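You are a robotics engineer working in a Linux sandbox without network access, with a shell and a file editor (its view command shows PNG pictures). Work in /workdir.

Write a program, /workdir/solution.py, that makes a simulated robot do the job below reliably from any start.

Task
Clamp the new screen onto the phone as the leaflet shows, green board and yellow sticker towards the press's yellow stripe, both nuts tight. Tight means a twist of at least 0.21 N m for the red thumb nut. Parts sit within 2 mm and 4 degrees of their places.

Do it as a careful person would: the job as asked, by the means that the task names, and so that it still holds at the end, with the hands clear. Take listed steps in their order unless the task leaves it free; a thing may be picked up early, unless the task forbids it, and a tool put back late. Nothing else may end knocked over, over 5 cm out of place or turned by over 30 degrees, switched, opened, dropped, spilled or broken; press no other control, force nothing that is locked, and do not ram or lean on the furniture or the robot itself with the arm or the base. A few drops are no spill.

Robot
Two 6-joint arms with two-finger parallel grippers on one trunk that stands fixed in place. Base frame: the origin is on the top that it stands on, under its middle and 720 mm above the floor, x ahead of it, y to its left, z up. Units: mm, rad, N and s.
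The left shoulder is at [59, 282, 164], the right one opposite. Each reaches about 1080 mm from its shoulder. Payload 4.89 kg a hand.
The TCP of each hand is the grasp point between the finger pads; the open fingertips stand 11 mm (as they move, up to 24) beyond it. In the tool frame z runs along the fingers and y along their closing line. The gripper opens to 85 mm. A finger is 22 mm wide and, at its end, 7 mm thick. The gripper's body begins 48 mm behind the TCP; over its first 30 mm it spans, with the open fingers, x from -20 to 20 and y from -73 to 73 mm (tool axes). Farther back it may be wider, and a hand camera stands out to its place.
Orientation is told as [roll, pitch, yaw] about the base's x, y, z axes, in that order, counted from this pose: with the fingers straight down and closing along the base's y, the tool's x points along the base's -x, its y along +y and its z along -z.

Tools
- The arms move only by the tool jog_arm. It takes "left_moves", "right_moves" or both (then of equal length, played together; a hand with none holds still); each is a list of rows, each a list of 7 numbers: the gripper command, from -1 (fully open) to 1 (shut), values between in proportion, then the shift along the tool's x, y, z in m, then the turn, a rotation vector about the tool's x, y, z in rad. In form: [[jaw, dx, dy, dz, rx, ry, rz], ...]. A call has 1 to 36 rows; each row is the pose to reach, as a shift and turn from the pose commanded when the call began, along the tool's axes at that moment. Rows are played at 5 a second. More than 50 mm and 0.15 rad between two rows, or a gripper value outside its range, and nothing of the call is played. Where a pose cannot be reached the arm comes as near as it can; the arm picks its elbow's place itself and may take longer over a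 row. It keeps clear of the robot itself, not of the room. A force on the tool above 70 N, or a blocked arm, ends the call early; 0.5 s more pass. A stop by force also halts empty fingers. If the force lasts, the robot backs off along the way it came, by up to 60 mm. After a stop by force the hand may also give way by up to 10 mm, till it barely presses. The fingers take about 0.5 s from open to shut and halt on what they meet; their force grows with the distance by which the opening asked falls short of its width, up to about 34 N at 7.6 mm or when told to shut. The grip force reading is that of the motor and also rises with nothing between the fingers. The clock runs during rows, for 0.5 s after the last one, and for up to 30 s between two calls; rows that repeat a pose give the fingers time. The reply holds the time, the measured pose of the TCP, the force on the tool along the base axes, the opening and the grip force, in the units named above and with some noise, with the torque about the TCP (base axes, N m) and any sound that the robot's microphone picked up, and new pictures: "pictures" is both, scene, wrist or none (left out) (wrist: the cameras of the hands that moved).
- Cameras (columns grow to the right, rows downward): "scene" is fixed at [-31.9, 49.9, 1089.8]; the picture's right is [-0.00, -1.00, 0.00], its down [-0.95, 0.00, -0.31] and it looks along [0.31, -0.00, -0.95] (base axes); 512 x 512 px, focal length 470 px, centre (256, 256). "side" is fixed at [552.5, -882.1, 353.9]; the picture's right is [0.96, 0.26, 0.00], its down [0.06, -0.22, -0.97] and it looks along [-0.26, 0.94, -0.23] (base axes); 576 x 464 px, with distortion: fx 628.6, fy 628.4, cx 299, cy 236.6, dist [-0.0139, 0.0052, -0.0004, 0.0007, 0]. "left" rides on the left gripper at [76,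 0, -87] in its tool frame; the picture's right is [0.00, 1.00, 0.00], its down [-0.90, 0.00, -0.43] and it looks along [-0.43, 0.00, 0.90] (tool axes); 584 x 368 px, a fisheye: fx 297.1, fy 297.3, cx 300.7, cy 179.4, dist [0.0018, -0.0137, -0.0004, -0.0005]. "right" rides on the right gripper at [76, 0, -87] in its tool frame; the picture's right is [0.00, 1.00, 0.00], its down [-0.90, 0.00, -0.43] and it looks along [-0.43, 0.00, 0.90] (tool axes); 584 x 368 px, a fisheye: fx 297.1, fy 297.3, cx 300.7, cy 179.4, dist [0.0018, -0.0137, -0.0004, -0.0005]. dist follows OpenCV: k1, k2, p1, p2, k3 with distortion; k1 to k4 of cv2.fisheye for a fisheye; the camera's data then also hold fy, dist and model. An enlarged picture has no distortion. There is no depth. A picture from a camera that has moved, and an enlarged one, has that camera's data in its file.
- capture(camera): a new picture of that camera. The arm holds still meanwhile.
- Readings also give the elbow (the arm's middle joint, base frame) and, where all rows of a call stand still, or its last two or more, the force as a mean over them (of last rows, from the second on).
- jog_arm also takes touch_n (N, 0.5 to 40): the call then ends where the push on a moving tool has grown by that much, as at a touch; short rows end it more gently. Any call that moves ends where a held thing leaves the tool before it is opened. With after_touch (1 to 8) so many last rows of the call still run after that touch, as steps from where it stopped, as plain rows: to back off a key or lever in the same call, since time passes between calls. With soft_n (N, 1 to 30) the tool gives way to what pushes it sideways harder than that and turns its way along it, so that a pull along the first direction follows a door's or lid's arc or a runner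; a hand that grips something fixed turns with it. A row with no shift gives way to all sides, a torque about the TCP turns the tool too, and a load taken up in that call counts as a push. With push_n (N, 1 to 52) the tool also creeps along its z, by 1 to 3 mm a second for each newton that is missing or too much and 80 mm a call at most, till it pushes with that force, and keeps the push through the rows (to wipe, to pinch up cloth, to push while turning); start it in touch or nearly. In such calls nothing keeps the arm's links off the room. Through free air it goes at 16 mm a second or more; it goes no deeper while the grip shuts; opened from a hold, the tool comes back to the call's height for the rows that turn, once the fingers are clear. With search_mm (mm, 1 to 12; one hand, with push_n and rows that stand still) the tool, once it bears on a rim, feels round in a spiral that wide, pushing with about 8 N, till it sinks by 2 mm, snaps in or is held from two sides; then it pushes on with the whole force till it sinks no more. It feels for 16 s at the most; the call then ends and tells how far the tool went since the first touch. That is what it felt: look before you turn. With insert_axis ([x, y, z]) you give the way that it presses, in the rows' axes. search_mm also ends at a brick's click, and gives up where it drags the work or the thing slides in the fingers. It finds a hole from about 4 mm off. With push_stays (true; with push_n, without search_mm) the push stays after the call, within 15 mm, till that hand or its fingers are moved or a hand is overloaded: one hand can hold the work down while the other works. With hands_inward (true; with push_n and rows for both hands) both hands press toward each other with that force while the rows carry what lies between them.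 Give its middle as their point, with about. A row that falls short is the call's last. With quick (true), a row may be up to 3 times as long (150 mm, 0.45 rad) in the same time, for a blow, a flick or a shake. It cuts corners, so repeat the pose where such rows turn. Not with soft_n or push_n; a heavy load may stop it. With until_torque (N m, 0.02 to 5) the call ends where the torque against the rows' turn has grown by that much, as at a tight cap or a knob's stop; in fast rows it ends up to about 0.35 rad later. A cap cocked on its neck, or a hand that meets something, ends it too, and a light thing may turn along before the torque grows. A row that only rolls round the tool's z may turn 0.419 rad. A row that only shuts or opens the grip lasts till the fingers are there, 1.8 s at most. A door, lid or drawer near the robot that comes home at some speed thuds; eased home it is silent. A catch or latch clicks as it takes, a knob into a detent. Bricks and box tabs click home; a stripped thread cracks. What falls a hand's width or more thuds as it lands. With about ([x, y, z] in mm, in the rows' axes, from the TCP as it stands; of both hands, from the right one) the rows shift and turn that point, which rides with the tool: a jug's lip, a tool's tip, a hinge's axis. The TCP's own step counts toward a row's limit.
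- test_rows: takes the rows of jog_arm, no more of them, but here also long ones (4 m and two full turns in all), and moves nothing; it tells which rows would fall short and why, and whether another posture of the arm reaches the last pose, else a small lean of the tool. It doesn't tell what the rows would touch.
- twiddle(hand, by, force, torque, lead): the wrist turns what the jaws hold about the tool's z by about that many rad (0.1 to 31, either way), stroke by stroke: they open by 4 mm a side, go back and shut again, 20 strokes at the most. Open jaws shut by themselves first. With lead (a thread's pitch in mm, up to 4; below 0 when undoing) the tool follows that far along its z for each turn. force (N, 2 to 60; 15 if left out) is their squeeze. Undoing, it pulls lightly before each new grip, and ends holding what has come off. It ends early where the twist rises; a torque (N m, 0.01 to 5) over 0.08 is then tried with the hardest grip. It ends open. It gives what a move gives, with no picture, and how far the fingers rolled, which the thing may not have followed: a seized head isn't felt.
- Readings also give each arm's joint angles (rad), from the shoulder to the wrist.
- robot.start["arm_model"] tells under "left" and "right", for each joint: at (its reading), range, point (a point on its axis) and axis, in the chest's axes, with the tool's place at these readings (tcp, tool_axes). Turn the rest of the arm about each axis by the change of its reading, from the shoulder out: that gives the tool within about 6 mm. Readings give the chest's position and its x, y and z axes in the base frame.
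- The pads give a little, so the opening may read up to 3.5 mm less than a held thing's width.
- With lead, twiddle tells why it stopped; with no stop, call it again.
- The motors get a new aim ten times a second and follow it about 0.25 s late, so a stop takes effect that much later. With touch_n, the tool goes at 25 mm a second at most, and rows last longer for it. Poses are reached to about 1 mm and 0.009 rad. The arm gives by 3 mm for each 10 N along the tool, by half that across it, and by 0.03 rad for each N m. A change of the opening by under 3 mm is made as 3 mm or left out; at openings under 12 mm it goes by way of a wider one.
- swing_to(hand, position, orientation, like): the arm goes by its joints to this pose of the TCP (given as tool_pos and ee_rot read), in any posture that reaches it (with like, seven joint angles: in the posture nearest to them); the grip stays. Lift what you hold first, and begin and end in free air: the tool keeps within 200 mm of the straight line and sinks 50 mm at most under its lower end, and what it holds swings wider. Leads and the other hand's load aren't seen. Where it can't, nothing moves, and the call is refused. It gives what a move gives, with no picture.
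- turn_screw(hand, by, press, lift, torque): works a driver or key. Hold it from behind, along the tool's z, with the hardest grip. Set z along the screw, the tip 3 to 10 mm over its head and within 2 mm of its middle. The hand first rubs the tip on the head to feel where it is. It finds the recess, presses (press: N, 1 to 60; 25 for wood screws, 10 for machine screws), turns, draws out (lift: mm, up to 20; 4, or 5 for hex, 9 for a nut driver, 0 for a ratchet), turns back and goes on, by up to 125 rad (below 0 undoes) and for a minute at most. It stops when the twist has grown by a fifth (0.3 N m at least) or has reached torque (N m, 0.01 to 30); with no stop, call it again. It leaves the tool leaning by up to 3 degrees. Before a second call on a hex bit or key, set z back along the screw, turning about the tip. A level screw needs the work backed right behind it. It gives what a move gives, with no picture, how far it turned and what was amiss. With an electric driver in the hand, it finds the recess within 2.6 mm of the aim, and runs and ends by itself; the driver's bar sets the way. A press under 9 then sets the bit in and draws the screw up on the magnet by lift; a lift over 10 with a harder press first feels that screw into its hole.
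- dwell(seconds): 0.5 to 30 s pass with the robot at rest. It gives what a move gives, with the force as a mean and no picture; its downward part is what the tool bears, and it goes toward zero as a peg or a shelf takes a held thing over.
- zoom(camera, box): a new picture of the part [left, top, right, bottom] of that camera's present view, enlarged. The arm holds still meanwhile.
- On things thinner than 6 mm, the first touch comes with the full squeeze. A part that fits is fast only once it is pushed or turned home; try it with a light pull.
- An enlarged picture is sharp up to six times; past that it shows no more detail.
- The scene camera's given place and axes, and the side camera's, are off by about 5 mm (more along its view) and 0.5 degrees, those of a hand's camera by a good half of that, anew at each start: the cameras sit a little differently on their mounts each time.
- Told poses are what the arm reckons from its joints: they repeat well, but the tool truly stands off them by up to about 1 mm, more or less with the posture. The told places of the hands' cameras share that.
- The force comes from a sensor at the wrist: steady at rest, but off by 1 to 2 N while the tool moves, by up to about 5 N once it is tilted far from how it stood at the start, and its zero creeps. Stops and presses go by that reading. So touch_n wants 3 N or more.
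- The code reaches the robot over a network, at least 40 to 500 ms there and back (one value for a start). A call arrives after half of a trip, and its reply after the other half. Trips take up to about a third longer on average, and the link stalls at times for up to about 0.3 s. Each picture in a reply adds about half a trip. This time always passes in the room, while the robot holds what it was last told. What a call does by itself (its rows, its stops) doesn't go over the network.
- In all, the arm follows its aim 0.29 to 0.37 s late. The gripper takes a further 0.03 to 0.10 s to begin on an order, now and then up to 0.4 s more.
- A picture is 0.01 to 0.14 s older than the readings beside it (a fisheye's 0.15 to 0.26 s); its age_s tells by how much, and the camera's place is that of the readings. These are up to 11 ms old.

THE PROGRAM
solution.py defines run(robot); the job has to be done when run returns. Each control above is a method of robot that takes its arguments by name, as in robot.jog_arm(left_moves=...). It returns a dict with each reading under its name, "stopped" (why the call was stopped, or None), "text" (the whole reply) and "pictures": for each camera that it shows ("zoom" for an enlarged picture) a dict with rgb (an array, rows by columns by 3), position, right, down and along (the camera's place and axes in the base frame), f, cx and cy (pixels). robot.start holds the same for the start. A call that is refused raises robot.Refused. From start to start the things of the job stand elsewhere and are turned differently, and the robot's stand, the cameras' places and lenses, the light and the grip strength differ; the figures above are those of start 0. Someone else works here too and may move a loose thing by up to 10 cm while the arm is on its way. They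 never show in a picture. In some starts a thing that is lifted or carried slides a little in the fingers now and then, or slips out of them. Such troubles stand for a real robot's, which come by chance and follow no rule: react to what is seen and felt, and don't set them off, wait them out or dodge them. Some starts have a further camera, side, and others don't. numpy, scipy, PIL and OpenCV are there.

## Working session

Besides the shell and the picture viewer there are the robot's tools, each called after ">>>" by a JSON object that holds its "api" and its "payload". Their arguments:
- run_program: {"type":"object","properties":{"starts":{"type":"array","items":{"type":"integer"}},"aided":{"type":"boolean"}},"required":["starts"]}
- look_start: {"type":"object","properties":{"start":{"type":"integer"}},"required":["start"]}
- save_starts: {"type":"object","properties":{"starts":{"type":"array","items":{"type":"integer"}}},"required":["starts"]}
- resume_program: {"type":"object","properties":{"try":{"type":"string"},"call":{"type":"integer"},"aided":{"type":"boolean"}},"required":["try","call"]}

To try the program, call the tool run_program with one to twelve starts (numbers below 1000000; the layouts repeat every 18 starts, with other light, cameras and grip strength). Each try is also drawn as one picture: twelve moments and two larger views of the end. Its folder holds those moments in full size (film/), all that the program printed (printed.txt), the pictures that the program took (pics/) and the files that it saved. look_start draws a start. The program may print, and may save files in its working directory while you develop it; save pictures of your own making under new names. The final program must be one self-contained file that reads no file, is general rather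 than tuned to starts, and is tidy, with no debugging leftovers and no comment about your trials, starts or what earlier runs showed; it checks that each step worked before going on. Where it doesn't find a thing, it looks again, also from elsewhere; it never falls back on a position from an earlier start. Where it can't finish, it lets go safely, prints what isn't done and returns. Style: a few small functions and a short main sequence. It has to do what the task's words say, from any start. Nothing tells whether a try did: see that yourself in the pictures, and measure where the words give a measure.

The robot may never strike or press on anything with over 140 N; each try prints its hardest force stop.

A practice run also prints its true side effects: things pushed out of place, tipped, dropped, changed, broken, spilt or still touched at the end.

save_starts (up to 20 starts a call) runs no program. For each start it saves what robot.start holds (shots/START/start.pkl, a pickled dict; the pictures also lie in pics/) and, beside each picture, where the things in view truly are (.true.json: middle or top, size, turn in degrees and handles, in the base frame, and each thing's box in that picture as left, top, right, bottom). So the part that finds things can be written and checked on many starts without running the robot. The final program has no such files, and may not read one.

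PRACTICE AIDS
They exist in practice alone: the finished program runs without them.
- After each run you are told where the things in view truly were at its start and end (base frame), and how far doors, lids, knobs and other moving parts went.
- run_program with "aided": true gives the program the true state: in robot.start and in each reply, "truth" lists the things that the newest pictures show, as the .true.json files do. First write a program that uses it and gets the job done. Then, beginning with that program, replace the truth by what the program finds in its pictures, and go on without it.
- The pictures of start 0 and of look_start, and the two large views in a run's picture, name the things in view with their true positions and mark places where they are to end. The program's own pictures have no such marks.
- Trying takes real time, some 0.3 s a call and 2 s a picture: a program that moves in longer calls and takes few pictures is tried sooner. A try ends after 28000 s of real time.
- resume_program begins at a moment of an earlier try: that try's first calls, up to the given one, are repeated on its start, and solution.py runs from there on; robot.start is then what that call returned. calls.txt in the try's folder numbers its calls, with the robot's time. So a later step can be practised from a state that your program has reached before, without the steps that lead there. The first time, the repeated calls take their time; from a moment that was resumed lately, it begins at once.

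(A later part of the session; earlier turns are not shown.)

```bash
cd /workdir && ls && cat build.sh && cat src/a_models.py && cat src/b_vision.py
```

```text
build.sh
col.py
geo.py
lib0.py
lib1.py
m1.pkl
m1.py
m2.py
mont.py
pics
runs
shots
solution.py
src
start0
t_spot.py
tab.py
v
cd /workdir; cat src/a_models.py src/b_vision.py src/c_arm.py src/d_job.py > solution.py; python3 -c "import solution"
"""Clamp a new screen onto a phone in the screen press, in the leaflet's order.

Poses are 4x4 matrices in mm. A hand's frame sits at its TCP, with z up, y along the
closing line and x pointing away from its camera. A thing's frame sits in the middle of
its underside, with x toward the end that belongs at the press's yellow stripe.
"""
from collections import namedtuple

import cv2
import numpy as np
from numpy.linalg import inv, norm
from scipy.ndimage import gaussian_filter, map_coordinates
from scipy.optimize import least_squares
from scipy.spatial.transform import Rotation


class Trouble(Exception):
    """A step cannot be finished."""


# ---------------------------------------------------------------- poses

def pose(x=0.0, y=0.0, z=0.0, roll=0.0, pitch=0.0, yaw=0.0):
    matrix = np.eye(4)
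    matrix[:3, :3] = Rotation.from_euler("xyz", [roll, pitch, yaw]).as_matrix()
    matrix[:3, 3] = x, y, z
    return matrix


def numbers(matrix):
    """The arguments of pose() that give this matrix."""
    return np.r_[matrix[:3, 3], Rotation.from_matrix(matrix[:3, :3]).as_euler("xyz")]


def moved(matrix, points):
    return points @ matrix[:3, :3].T + matrix[:3, 3]


def raised(matrix, by):
    return pose(z=by) @ matrix


def tilt(matrix):
    return np.arccos(min(matrix[2, 2], 1.0))


def wrap(angle):
    return (angle + np.pi) % (2 * np.pi) - np.pi


# ---------------------------------------------------------------- the things of the job

Face = namedtuple("Face", "points colour sign", defaults=[1])  # convex; sign -1 is a hole
Thing = namedtuple("Thing", "name length width height ways faces")  # ways 0 is round


def slab(length, width, radius, levels, x=0.0, y=0.0):
    """Corner points of a rounded rectangle, or a disc, at each of the given heights."""
    angles = (np.arange(32) + 0.5) * np.pi / 16
    rim = np.c_[np.cos(angles), np.sin(angles)]
    rim = np.unique(radius * rim + np.sign(rim) * (np.array([length, width]) / 2 - radius), axis=0)
    return np.array([[x + u, y + v, z] for z in levels for u, v in rim])


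def disc(diameter, levels, x=0.0):
    return slab(diameter, diameter, diameter / 2, levels, x)


def brackets():
    """The eight chamfered walls that hold the stack at its corners."""
    end = np.r_[slab(4, 21, 0, [16, 34.4], 66.6, 23.1), slab(2.4, 21, 0, [36], 67.4, 23.1)]
    side = np.r_[slab(21, 4, 0, [16, 34.4], 58.1, 31.6), slab(21, 2.4, 0, [36], 58.1, 32.4)]
    return [Face(wall * [u, v, 1], "dark") for wall in (end, side) for u in (1, -1) for v in (1, -1)]


STUDS = (86.0, -86.0)
STUD_TOP = 75.0
BRACKET_TOP = 36.0
PLATE = Thing("press", 214, 92, 16, 1, [
    Face(slab(213.2, 91.2, 5, [15.7]), "pale"),
    Face(slab(11.8, 79.8, 0, [16], 99.1), "yellow")])
EMPTY_PRESS = PLATE._replace(faces=PLATE.faces + brackets())
RED_PAD = Thing("red pad", 128, 58, 6, 2, [Face(slab(128, 58, 6, [0.5, 5.7]), "red")])
BLUE_PAD = Thing("blue pad", 128, 58, 6, 2, [Face(slab(128, 58, 6, [0.5, 5.7]), "blue")])
PHONE = Thing("phone body", 128, 58, 8, 1, [
    Face(slab(127.6, 57.6, 6, [7.8]), "pale"),
    Face(slab(64, 45, 2, [7], -6), "dark"),
    Face(slab(29, 48, 2, [7], 45), "green")])
SCREEN = Thing("screen", 128, 58, 4, 1, [
    Face(slab(128, 58, 6, [3.7]), "dark"),
    Face(slab(15, 30, 2, [4], 53.5), "yellow")])
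BAR = Thing("pressure bar", 202, 50, 10, 2, [Face(slab(202, 50, 0, [9.8]), "yellow")] + [
    Face(disc(9.6, [9.8], x), "yellow", -1) for x in STUDS])
COLLAR = Thing("collar", 22, 22, 9, 0, [
    Face(disc(21.8, [8.7]), "white"), Face(disc(9.3, [8.7]), "white", -1)])
NUT = Thing("thumb nut", 30, 30, 15, 0, [
    Face(disc(29.6, [0.5, 14.5]), "red"), Face(disc(8.6, [14.5]), "red", -1)])

# The leaflet's steps: each part, and its seat along the press and above the bench.
STEPS = [(RED_PAD, 0, 16), (PHONE, 0, 22), (SCREEN, 0, 30), (BLUE_PAD, 0, 34), (BAR, 0, 40),
         *[(COLLAR, x, 50) for x in STUDS], *[(NUT, x, 59) for x in STUDS]]


# ---------------------------------------------------------------- seeing

CELL = 2.0
BENCH = np.stack(np.meshgrid(np.arange(-140, 700, CELL), np.arange(-480, 560, CELL), indexing="ij"), -1)
CONTRAST = {"red": (1, -1, 0), "blue": (-1, 0, 1), "green": (-1, 1, 0), "yellow": (1, 0, -1),
            "dark": (-0.33, -0.33, -0.33), "pale": (0.4, 0, 0.6), "white": (0.3, 0, 0.7)}


class View:
    """A picture and its camera. fix corrects the camera's told pose."""

    def __init__(self, picture, fix=np.eye(4)):
        self.data, self.fix = picture, fix
        self.rgb = gaussian_filter(picture["rgb"].astype(np.float32), (0.8, 0.8, 0))
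        axes = np.array([picture["right"], picture["down"], picture["along"]]).T
        self.told = pose(*picture["position"])
        self.told[:3, :3] = Rotation.from_matrix(axes).as_matrix()

    def project(self, points, change=np.eye(4)):
        """Pixels of points in the base frame."""
        local = moved(inv(self.told @ self.fix @ change), points)
        across, depth = norm(local[..., :2], axis=-1) + 1e-9, local[..., 2]
        if self.data.get("model") == "fisheye":
            angle = np.arctan2(across, depth)
            radius = angle * np.polyval([*self.data["dist"][::-1], 1], angle ** 2)
        else:
            radius = across / np.maximum(depth, 1e-3)
        centre = [self.data["cx"] - 0.5, self.data["cy"] - 0.5]
        return local[..., :2] * (self.data["f"] * radius / across)[..., None] + centre

    def colours(self, z):
        """Masks over BENCH of the colours seen on the level z, judged against the mat's."""
        pixels = self.project(np.dstack([BENCH, np.full(BENCH.shape[:2], z)])).astype(np.float32)
        rgb = cv2.remap(self.rgb, pixels, None, cv2.INTER_LINEAR) + 4
        seen = rgb.max(2) > 5
        greenish = 2 * rgb[..., 1] > 1.14 * (rgb[..., 0] + rgb[..., 2])
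        logs = np.log(rgb / np.median(rgb[greenish if greenish.any() else ...].reshape(-1, 3), 0))
        red, blue, light = logs[..., 0] - logs[..., 1], logs[..., 2] - logs[..., 1], logs.mean(2)
        mat = (abs(red) < 0.085) & (abs(blue) < 0.13) & (light > -1.3)
        grey = ~mat & (red > 0) & (red < 0.5) & (blue > -0.2)
        masks = {"mat": mat, "red": (red > 0.6) & (blue > -0.45), "blue": (red < -0.2) & (blue > 0.3),
                 "green": (red < -0.3) & (blue < -0.1), "yellow": (red > 0.15) & (blue < -0.4),
                 "dark": grey & (light < -0.4), "pale": grey & (light > -0.5), "white": grey & (light > 0.1)}
        return {name: (mask & seen).astype(np.float32) for name, mask in masks.items()}


def at(field, points):
    """Values of a field over BENCH at these points."""
    cells = (np.atleast_2d(points)[:, :2] - BENCH[0, 0]) / CELL
    return map_coordinates(field, cells.T, order=1, mode="nearest")


def paint(image, points, value, origin=BENCH[0, 0]):
    """Fill the outline of points, as seen from above."""
    cells = np.round((points[:, :2] - origin) / CELL * 16).astype(np.int32)
    cv2.fillConvexPoly(image, cv2.convexHull(cells[:, ::-1].copy()), value, shift=4)


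def distance_to(mask):
    return CELL * cv2.distanceTransform((mask == 0).astype(np.uint8), cv2.DIST_L2, 5)


def spot(view, thing, z=0.0):
    """Where the thing's pattern of colours shows, lying at height z: (score, pose), best first."""
    masks = view.colours(z + thing.height)
    fields = [0.5 + 0.5 * masks["mat"] - masks[thing.faces[0].colour]]
    fields += [masks[f.colour] if f.sign > 0 else None for f in thing.faces]
    half = int((np.hypot(thing.length, thing.width) / 2 + 12) / CELL)
    origin = np.full(2, -half * CELL)
    best, best_yaw = np.zeros((2, *BENCH.shape[:2]))
    for yaw in np.arange(0, 2 * np.pi / thing.ways, np.pi / 36) if thing.ways else [0]:
        labels = np.full((2 * half + 1,) * 2, -1, np.int32)
        for margin, label in ((18, 0), (6, -1)):
            ring = slab(thing.length + margin, thing.width + margin, 14, [0])
            paint(labels, moved(pose(yaw=yaw), ring), label, origin)
        for label, face in enumerate(thing.faces, 1):
            paint(labels, moved(pose(yaw=yaw), face.points), label, origin)
        score = np.ones(BENCH.shape[:2])
        for label, field in enumerate(fields):
            if field is not None:
                region = (labels == label).astype(np.float32)
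                score *= cv2.filter2D(field, -1, region / region.sum()).clip(0)
        best_yaw[score > best] = yaw
        best = np.maximum(best, score)
    found = []
    while best.max() > 0.2 and len(found) < 4:
        cell = np.unravel_index(best.argmax(), best.shape)
        found.append((best[cell], pose(*BENCH[cell], z, yaw=best_yaw[cell])))
        best[norm(BENCH - BENCH[cell], axis=2) < 0.7 * thing.length] = 0
    return found


def edges(view, face, place, reach, change):
    """Find a face's outline within reach (mm) of where it should show.

    Returns, for each point of the outline that lies in the picture: the point on the thing,
    the pixel found, the outline's normal in mm per pixel, and whether the edge is clear.
    """
    corners = view.project(moved(place, face.points), change).astype(np.float32)
    hull = cv2.convexHull(corners, returnPoints=False)[:, 0]
    points, normals = [], []
    for i, j in zip(hull, np.roll(hull, -1)):
        count = int(norm(face.points[j] - face.points[i]) / 1.5) + 1
        points += list(np.linspace(face.points[i], face.points[j], 2 * count + 1)[1::2])
        normals += [(corners[j] - corners[i])[::-1] * [1, -1]] * count
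    points, normals = np.array(points), np.array(normals) / (norm(normals, axis=1)[:, None] + 1e-9)
    pixels = view.project(moved(place, points), change)
    scale = view.data["f"] / norm(moved(place, points.mean(0)) - view.told[:3, 3])
    steps = np.arange(-int(reach * scale) - 3, int(reach * scale) + 4)
    rays = pixels[:, None] + normals[:, None] * steps[:, None]
    image = view.rgb @ (face.sign * np.array(CONTRAST[face.colour], np.float32))
    profile = map_coordinates(image, [rays[..., 1], rays[..., 0]], order=1, mode="nearest")
    slope = profile[:, :-2] - profile[:, 2:]
    peak = (slope * (1 - 0.5 * (steps[1:-1] / steps[-1]) ** 2))[:, 1:-1].argmax(1) + 1
    before, top, after = (slope[np.arange(len(peak)), peak + k] for k in (-1, 0, 1))
    offset = steps[1:-1][peak] + (0.5 * (before - after) / np.minimum(before - 2 * top + after, -1e-3)).clip(-1, 1)
    clear = (top > max(5, 0.25 * np.percentile(top, 80))) & (peak > 1) & (peak < slope.shape[1] - 2)
    inside = ((pixels > 2) & (pixels < np.array(image.shape[::-1]) - 3)).all(1)
    return [a[inside] for a in (points, pixels + normals * offset[:, None], normals / scale, clear)]


def fit(views, thing, guess, spread, reach, camera_spread=()):
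    """Fit the thing's outlines to the pictures, from a guess that is good to about spread.

    Returns its pose, the share of its outlines that the pictures bear out, and the change of
    the camera's mount, which is fitted too if camera_spread is given.
    """
    spread = np.r_[spread, camera_spread]
    state = np.zeros(len(spread))

    def misses(values):
        place, change = guess @ pose(*values[:6]), pose(*values[6:])
        return np.concatenate([((view.project(moved(place, points), change) - pixels) * normals).sum(1)
                               for view, (points, pixels, normals, _) in zip(views, found)])

    for span in np.geomspace(reach, 0.8, 5):
        place, change = guess @ pose(*state[:6]), pose(*state[6:])
        found = [[np.concatenate(column) for column in
                  zip(*[edges(view, face, place, span, change) for face in thing.faces])] for view in views]
        clear = np.concatenate([columns[3] for columns in found])
        if clear.sum() < 12:
            return guess, 0.0, np.eye(4)
        weight = np.sqrt(clear.sum() / len(views) / 8) * 0.15

        def residuals(values):
            return np.r_[soften(misses(values)[clear], span / 4), weight * soften(values / spread, 2.0)]

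        state = least_squares(residuals, state, x_scale=spread, max_nfev=12).x
    support = np.mean(clear & (abs(misses(state)) < 0.5))
    return guess @ pose(*state[:6]), support, pose(*state[6:])


def soften(errors, scale):
    """Errors as least squares should see them, so that those far beyond scale count little."""
    return np.sign(errors) * scale * np.sqrt(np.log1p((errors / scale) ** 2))
```

```bash
cd /workdir && cat src/c_arm.py && cat src/d_job.py
```

```text
# ---------------------------------------------------------------- moving

TOOL_AXES = np.array([-1.0, 1.0, -1.0])  # the tool's axes, as signs of the hand frame's
WRIST_OFFSET = 138.0  # how far the TCP lies beside the plane that an arm swings in
OPEN = 85.0


def fingertips(opening):
    """How far the fingertips stand beyond the TCP."""
    return np.interp(opening, [22, 30, 44, 58, 72, 85], [24.5, 24.1, 22.2, 19.8, 16.0, 11.2])


def line(start, goal, step=40.0):
    """Poses along a straight line, one for each row."""
    shift = goal[:3, 3] - start[:3, 3]
    turn = Rotation.from_matrix(start[:3, :3].T @ goal[:3, :3]).as_rotvec()
    poses = []
    for part in np.linspace(0, 1, int(max(norm(shift) / step, norm(turn) / 0.12)) + 2)[1:]:
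        poses.append(pose(*start[:3, 3] + part * shift))
        poses[-1][:3, :3] = start[:3, :3] @ Rotation.from_rotvec(part * turn).as_matrix()
    return poses


class Arm:
    """One arm, with its gripper and hand camera."""

    def __init__(self, robot, side):
        self.robot, self.side, self.reply = robot, side, robot.start
        self.outward = 1 if side == "left" else -1
        self.base = np.array(robot.start["arm_model"][side]["point"][0][:2])
        self.lens = robot.start["pictures"][side]
        self.mount = inv(self.pose) @ View(self.lens).told
        self.fix = np.eye(4)
        self.aim, self.opening = self.pose, OPEN

    def read(self, name):
        return np.array(self.reply[f"{self.side}_{name}"])

    @property
    def pose(self):
        return pose(*self.read("tool_pos"), *self.read("ee_rot"))

    def rows(self, poses):
        rows, last = [], np.zeros(3)
        for target in poses:
            step = inv(self.aim) @ target
            turn = Rotation.from_matrix(step[:3, :3]).as_rotvec()
            last = min(turn, turn * (1 - 2 * np.pi / (norm(turn) + 1e-9)), key=lambda t: norm(t - last))
            rows.append(np.r_[1 - 2 * self.opening / OPEN, step[:3, 3] * TOOL_AXES / 1000, last * TOOL_AXES].tolist())
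        return {f"{self.side}_moves": rows}

    def reaches(self, poses):
        some = poses[::-(len(poses) // 30 + 1)][::-1]
        return "every row is in reach" in self.robot.test_rows(**self.rows(some))["text"]

    def play(self, poses, **options):
        """Run through the poses. False if the arm was stopped or fell short."""
        for first in range(0, len(poses), 24):
            chunk = poses[first:first + 24]
            self.reply = self.robot.jog_arm(**self.rows(chunk), **options)
            miss = numbers(inv(chunk[-1]) @ self.pose)
            if self.reply["stopped"] or norm(miss[:3]) > 4 or norm(miss[3:]) > 0.04:
                self.aim = self.pose
                return False
            self.aim = chunk[-1] @ pose(*0.2 * miss)  # keeps the reckoned command from drifting
        return True

    def move(self, goal, step=40.0, **options):
        return self.play(line(self.aim, goal, step) + [goal], **options)

    def jaws(self, opening):
        self.opening = min(opening, OPEN)
        self.play([self.aim] * 3)

    def polar(self, place):
        """Distance and bearing from the arm's base, height, tilt, and the last joint's twist."""
        x, y, z, roll, pitch, yaw = numbers(place) - [*self.base, 0, 0, 0, 0]
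        distance, bearing = np.hypot(x, y), np.arctan2(y, x)
        return np.array([distance, bearing, z, roll, pitch, wrap(yaw - self.heading(distance, bearing))])

    def heading(self, distance, bearing):
        return bearing + self.outward * np.arcsin(min(WRIST_OFFSET / distance, 1))

    def from_polar(self, distance, bearing, z, roll=0.0, pitch=0.0, twist=0.0):
        x, y = self.base + distance * np.array([np.cos(bearing), np.sin(bearing)])
        return pose(x, y, z, roll, pitch, twist + self.heading(distance, bearing))

    def route(self, goal, hub):
        """Poses that lead up, round the arm's base and down. Wide turns are made over the hub."""
        start, end, middle = self.polar(self.aim), self.polar(goal), self.polar(hub)
        stops = [start, start.copy(), end.copy(), end]
        if abs(end[5] - start[5]) > 0.6:
            stops[2:2] = [np.r_[middle[:5], start[5]], np.r_[middle[:5], end[5]]]
        for stop in stops[1:-1]:
            stop[2] = max(start[2], end[2])
        poses = []
        for a, b in zip(stops, stops[1:]):
            span = abs(b - a)
            length = norm([span[0], span[1] * max(a[0], b[0]), span[2]])
            count = int(max(length / 32, (span[3:].sum() + 1.5 * span[1] + span[0] / 400) / 0.13) + 0.98)
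            poses += [self.from_polar(*a + (b - a) * k / count) for k in range(1, count + 1)]
            poses += poses[-1:] * (count > 0)
        return poses + [goal]

    def look(self, points=None):
        """A picture from the hand camera, enlarged on these points if any are given."""
        if points is None:
            return View(self.robot.capture(camera=self.side)["pictures"][self.side], self.fix)
        whole = View(self.lens, self.fix)
        whole.told = self.pose @ self.mount
        pixels, size = whole.project(points), np.array(whole.rgb.shape[1::-1])
        low, high = (pixels.min(0) - 18).clip(0, size - 60), (pixels.max(0) + 18).clip(60, size)
        box = [int(edge) for edge in (*low, *high)]
        return View(self.robot.zoom(camera=self.side, box=box)["pictures"]["zoom"], self.fix)


# ---------------------------------------------------------------- the job

HOVER = 135.0  # TCP height from which things are looked at; what is held then clears the studs
HIGH = 370.0  # TCP height that clears the leaflets
LYING = (8, 8, 1, 0.02, 0.02, 0.15)  # how well a spotted thing's pose is known
HELD = (4, 0.7, 1, 0.02, 0.08, 0.02)  # how a thing may shift in the fingers
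SUPPORT = 0.45  # the share of a thing's outlines that a picture must bear out


def outline(thing, place):
    return moved(place, slab(thing.length, thing.width, 0, [0, thing.height]))


def fmt(m):
    n = numbers(m)
    return f"[{n[0]:.2f} {n[1]:.2f} {n[2]:.2f} | {np.degrees(n[3]):.2f} {np.degrees(n[4]):.2f} {np.degrees(n[5]):.2f}]"


class Job:
    def __init__(self, robot):
        self.robot = robot
        self.arms = [Arm(robot, side) for side in ("left", "right")]
        self.arm = None
        self.hub = pose(260, 0, HOVER)
        self.press = {}  # the press's pose as each arm sees it
        self.overviews = []
        self.taken = []
        self.to_tall = None

    # ---- getting about

    def go(self, goal, arm=None):
        arm = arm or self.arm
        if not arm.play(arm.route(goal, self.hub)):
            raise Trouble(f"the {arm.side} arm could not get through")

    def park(self, arm):
        """Fold an arm back behind its shoulder, where the other arm can reach past it."""
        self.go(arm.from_polar(330, arm.outward * 2.2, HIGH), arm)

    def use(self, arm):
        """Bring this arm out over the middle of the bench, and the other one away."""
        if arm is not self.arm:
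            if self.arm:
                self.park(self.arm)
            self.arm = arm
            self.go(arm.from_polar(*arm.polar(self.hub)[:2], HIGH))

    def survey(self):
        """Two wide pictures of the bench from the working arm, looking out and looking back."""
        arm, views = self.arm, []
        for x, yaw in ((350, 0), (250, -arm.outward * 0.9 * np.pi)):
            self.go(pose(x, arm.outward * 120, HIGH, yaw=yaw))
            views.append(arm.look())
        return views

    # ---- the press

    def start(self):
        """Survey the bench, and measure the press and each hand camera's mount."""
        self.park(self.arms[1])
        for arm in self.arms:
            self.use(arm)
            views = self.survey()
            self.overviews += views
            self.calibrate(self.spot_press(views))
            for view in views:
                view.fix = arm.fix
        self.map_bench()

    def spot_press(self, views):
        found = [hit for view in views for hit in spot(view, PLATE)]
        found = found or spot(View(self.robot.capture(camera="scene")["pictures"]["scene"]), PLATE)
        if not found:
            raise Trouble("the press is nowhere to be seen")
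        print("press", [(round(s, 2), fmt(p)) for s, p in found])
        return max(found, key=lambda hit: hit[0])[1]

    def over_press(self, press, x, yaw):
        return press @ pose(x, 0, HOVER, yaw=yaw)

    def calibrate(self, press):
        """Fit the press and the camera's mount together, to views from four sides."""
        arm, views = self.arm, []
        stands = [press @ pose(x, 0, HOVER, yaw=yaw)
                  for x, yaw in ((-15, 0), (15, np.pi), (50, np.pi / 2), (-50, -np.pi / 2))]
        for stand in sorted(stands, key=lambda place: arm.polar(place)[5]):
            if abs(arm.polar(stand)[5]) < 2.95:
                self.go(stand)
                views.append(arm.look(outline(PLATE, press)))
                for view in views:
                    view.fix = arm.fix
                press, support, change = fit(views, EMPTY_PRESS, press, (8, 8, 0.01, 0.004, 0.004, 0.1), 12,
                                             (3, 3, 6, 0.006, 0.006, 0.006))
                press[2, 3], arm.fix = 0, arm.fix @ change
                print("cal", arm.side, fmt(press), round(support, 2), fmt(arm.fix))
        if support < SUPPORT:
            raise Trouble("the press could not be measured")
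        self.press[arm.side], self.hub = press, pose(*press[:2, 3], HOVER)

    def map_bench(self):
        """Note where things stand that are too big to be parts, and the studs."""
        press = self.press[self.arm.side]
        taken = (sum(view.colours(0)["mat"] for view in self.overviews) == 0).astype(np.uint8)
        paint(taken, moved(press, slab(PLATE.length + 30, PLATE.width + 30, 0, [0])), 0)
        tall = cv2.morphologyEx(taken, cv2.MORPH_OPEN, np.ones((37, 37)))
        tall = cv2.dilate(tall, np.ones((15, 15))) & taken
        self.to_tall = distance_to(tall)
        DEBUG.append((taken, tall))

    def check_press(self):
        """Look at the press from above and follow it if it has shifted. Returns the picture."""
        arm, old = self.arm, self.press[self.arm.side]
        stands = [old @ pose(yaw=yaw) @ pose(-15, 0, HOVER) for yaw in (0, np.pi)]
        self.go(min(stands, key=lambda place: abs(arm.polar(place)[5] - arm.polar(arm.aim)[5])))
        view = arm.look(np.r_[outline(PLATE, old), moved(old, slab(200, 30, 0, [STUD_TOP]))])
        new, support, _ = fit([view], PLATE._replace(faces=PLATE.faces[:1]), old, (3, 3, 0.01, 1e-4, 1e-4, 0.03), 4)
        print("press shift", fmt(inv(old) @ new), round(support, 2))
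        return view

    # ---- picking a part up

    def sightings(self, thing, views):
        found = [(score, place, view) for view in views for score, place in spot(view, thing)
                 if at(self.to_tall, place[:3, 3]) > 8]
        print("sightings", thing.name, [(round(s, 2), fmt(p)) for s, p, _ in found])
        return [hit[1:] for hit in sorted(found, key=lambda hit: -hit[0])]

    def grips(self, arm, thing, place, view):
        """Hand poses that grip the thing, those with most room about them first."""
        press = self.press[arm.side]
        to_any = distance_to(cv2.morphologyEx(1 - view.colours(0)["mat"], cv2.MORPH_OPEN, np.ones((2, 2))))
        height = fingertips(thing.width) + 0.2 * thing.height
        yaws = np.arange(0, 2 * np.pi, np.pi if thing.ways else np.pi / 12)
        ranked = []
        for shift in (0, 15, -15, 30, -30, 48, -48) if thing.ways else (0,):
            for yaw in yaws:
                grip = place @ pose(shift, 0, height, yaw=yaw)
                fingers = moved(grip, slab(22, thing.width + 28, 0, [0]))
                body = moved(grip, np.array([[0, 66, 0], [0, -66, 0], [-85, 0, 0]]))
                studs = norm(body[:2, None, :2] - moved(press, np.array([[x, 0, 0] for x in STUDS]))[:, :2], axis=2)
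                twist = arm.polar(grip)[5]
                cost = (abs(shift) / 3 + abs(twist) + 2 * abs(twist - arm.polar(arm.aim)[5])
                        + 3 * (5 - at(to_any, fingers)).clip(0).sum()
                        + 0.5 * (35 - at(self.to_tall, body)).clip(0).sum() + 2 * (28 - studs).clip(0).sum())
                if abs(twist) < 2.9:
                    ranked.append((cost, grip))
        return [grip for _, grip in sorted(ranked, key=lambda pair: pair[0])]

    def plan_grip(self, thing, place, view):
        """Choose the arm and a grip that it can reach."""
        def effort(arm):
            distance = arm.polar(place)[0]
            return distance - 150 * (arm is self.arm) + 1000 * (distance < 290)

        for arm in sorted(self.arms, key=effort):
            self.use(arm)
            for grip in self.grips(arm, thing, place, view)[:16]:
                above = raised(grip, HOVER - grip[2, 3])
                if arm.reaches(arm.route(above, self.hub) + line(above, grip)):
                    return grip
        return None

    def approach(self, thing, place, view):
        """Close in on a sighting, looking again on the way. Returns the thing's pose and the grip."""
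        for _ in range(5):
            grip = self.plan_grip(thing, place, view)
            if grip is None:
                return None
            arm, above = self.arm, raised(grip, HOVER - grip[2, 3])
            arm.opening = min(thing.width + 14, OPEN)
            self.go(above)
            view = arm.look()
            fits = [fit([view], thing, guess, LYING, 8)[:2] for _, guess in spot(view, thing, place[2, 3])
                    if norm(guess[:2, 3] - place[:2, 3]) < 160 and at(self.to_tall, guess[:3, 3]) > 8]
            print("hover", fmt(grip), [(fmt(p), round(s, 2)) for p, s in fits])
            fits = [seen for seen, support in fits if support > SUPPORT]
            if not fits:
                return None
            seen = min(fits, key=lambda seen: norm(seen[:2, 3] - place[:2, 3]))
            seen = alike(thing, seen, place)
            change, hold, place = numbers(inv(place) @ seen), inv(place) @ grip, seen
            if norm(change[:2]) > 12 or abs(change[5]) > 0.15:
                continue
            arm.move(raised(place @ hold, 35))
            seen, support, _ = fit([arm.look(outline(thing, place))], thing, place, LYING, 4)
            print("low", fmt(seen), round(support, 2))
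            if support > SUPPORT:
                seen = alike(thing, seen, place)
                return seen, seen @ hold
            arm.move(above)
        return None

    def pick(self, thing):
        """Find the thing and lift it. Returns its pose in the hand."""
        for place, view in self.sightings(thing, self.overviews):
            if any(norm(place[:2, 3] - spot_[:2, 3]) < 25 for spot_ in self.taken):
                continue
            found = self.approach(thing, place, view)
            if not found:
                continue
            arm, (place, grip) = self.arm, found
            arm.move(raised(grip, 20))
            ok = arm.move(grip, 4, touch_n=6)
            arm.jaws(0)
            held = inv(arm.pose) @ place
            print("grip", ok, fmt(held), arm.read("gripper_width"), arm.read("grip_force"), arm.read("contact_force"))
            self.taken.append(place)
            away = 25 * grip[:2, 3] / norm(grip[:2, 3]) * (norm(grip[:2, 3]) < 150)
            low = raised(arm.aim, 22)
            arm.play(line(arm.aim, low, 12) + line(low, pose(*away) @ low) +
                     line(pose(*away) @ low, pose(*away, HOVER - low[2, 3]) @ low))
            print("lifted", arm.read("gripper_width"), arm.read("contact_force"))
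            return held
        raise Trouble(f"the {thing.name} was not found")

    # ---- putting a part in

    def in_hand(self, thing, held):
        arm = self.arm
        view = arm.look(outline(thing, arm.pose @ held))
        hand = view.told @ inv(arm.mount)
        seen, support, _ = fit([view], thing, hand @ held, HELD, 6)
        seen = alike(thing, seen, hand @ held)
        print("in hand", fmt(inv(hand) @ seen), round(support, 2), arm.read("gripper_width"))
        return inv(hand) @ seen

    def put(self, thing, held, x, z):
        arm = self.arm
        seat = self.press[arm.side] @ pose(x, 0, z)
        seats = [seat @ pose(yaw=yaw) for yaw in (0, np.pi)[:1 if thing.ways == 1 else 2]]
        if not thing.ways:
            held = held @ pose(yaw=-numbers(held)[5])
        twists = [arm.polar(s @ inv(held))[5] for s in seats]
        seat = seats[np.argmin([abs(t - arm.polar(arm.aim)[5]) + 10 * (abs(t) > 2.6) for t in twists])]
        rim = (BRACKET_TOP if z < BRACKET_TOP else STUD_TOP) - z
        goal = seat @ inv(held)
        self.go(raised(goal, HOVER - goal[2, 3]))
        held = self.in_hand(thing, held)
        arm.move(seat @ pose(z=rim + 6) @ inv(held), 10)
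        held = self.in_hand(thing, held)
        arm.move(seat @ pose(z=rim + 3) @ inv(held))
        print("before", fmt(inv(seat) @ arm.pose @ held), arm.read("contact_force"))
        for _ in range(4):
            free = arm.move(seat @ pose(z=-1.5) @ inv(held), 1.5, touch_n=5)
            off = inv(seat) @ arm.pose @ held
            print("down", free, fmt(off), arm.read("contact_force"), arm.read("torque"))
            if off[2, 3] < 1 or thing is NUT:
                break
        if thing is NUT:
            for k in range(6):
                arm.reply = self.robot.twiddle(hand=arm.side, by=20, lead=1.25, torque=0.05)
                print(arm.reply["text"].splitlines()[-1], fmt(inv(seat) @ arm.pose @ held), arm.read("contact_force"), arm.read("torque"))
                if k == 0: print(arm.reply["text"])
                if "twist" in arm.reply["text"].splitlines()[-1]:
                    break
            arm.aim = arm.pose
        arm.jaws(thing.width + 12)
        view = self.check_press()
        seen, support, _ = fit([view], thing, seat, (1, 1, 3, 0.03, 0.03, 0.03), 3)
        print("seated", fmt(inv(seat) @ seen), round(support, 2))


def alike(thing, seen, other):
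    """Of the poses in which a symmetrical thing looks as seen, the one nearest to other."""
    turn = numbers(inv(seen) @ other)[5]
    if thing.ways:
        turn = round(turn * thing.ways / (2 * np.pi)) * 2 * np.pi / thing.ways
    return seen @ pose(yaw=turn)


DEBUG = []


def run(robot):
    import pickle
    job = Job(robot)
    try:
        job.start()
        for thing, x, z in STEPS:
            print("=====", thing.name, job.arm.reply["time"])
            job.put(thing, job.pick(thing), x, z)
    finally:
        pickle.dump((DEBUG, [a.fix for a in job.arms], job.press), open("debug.pkl", "wb"))
```

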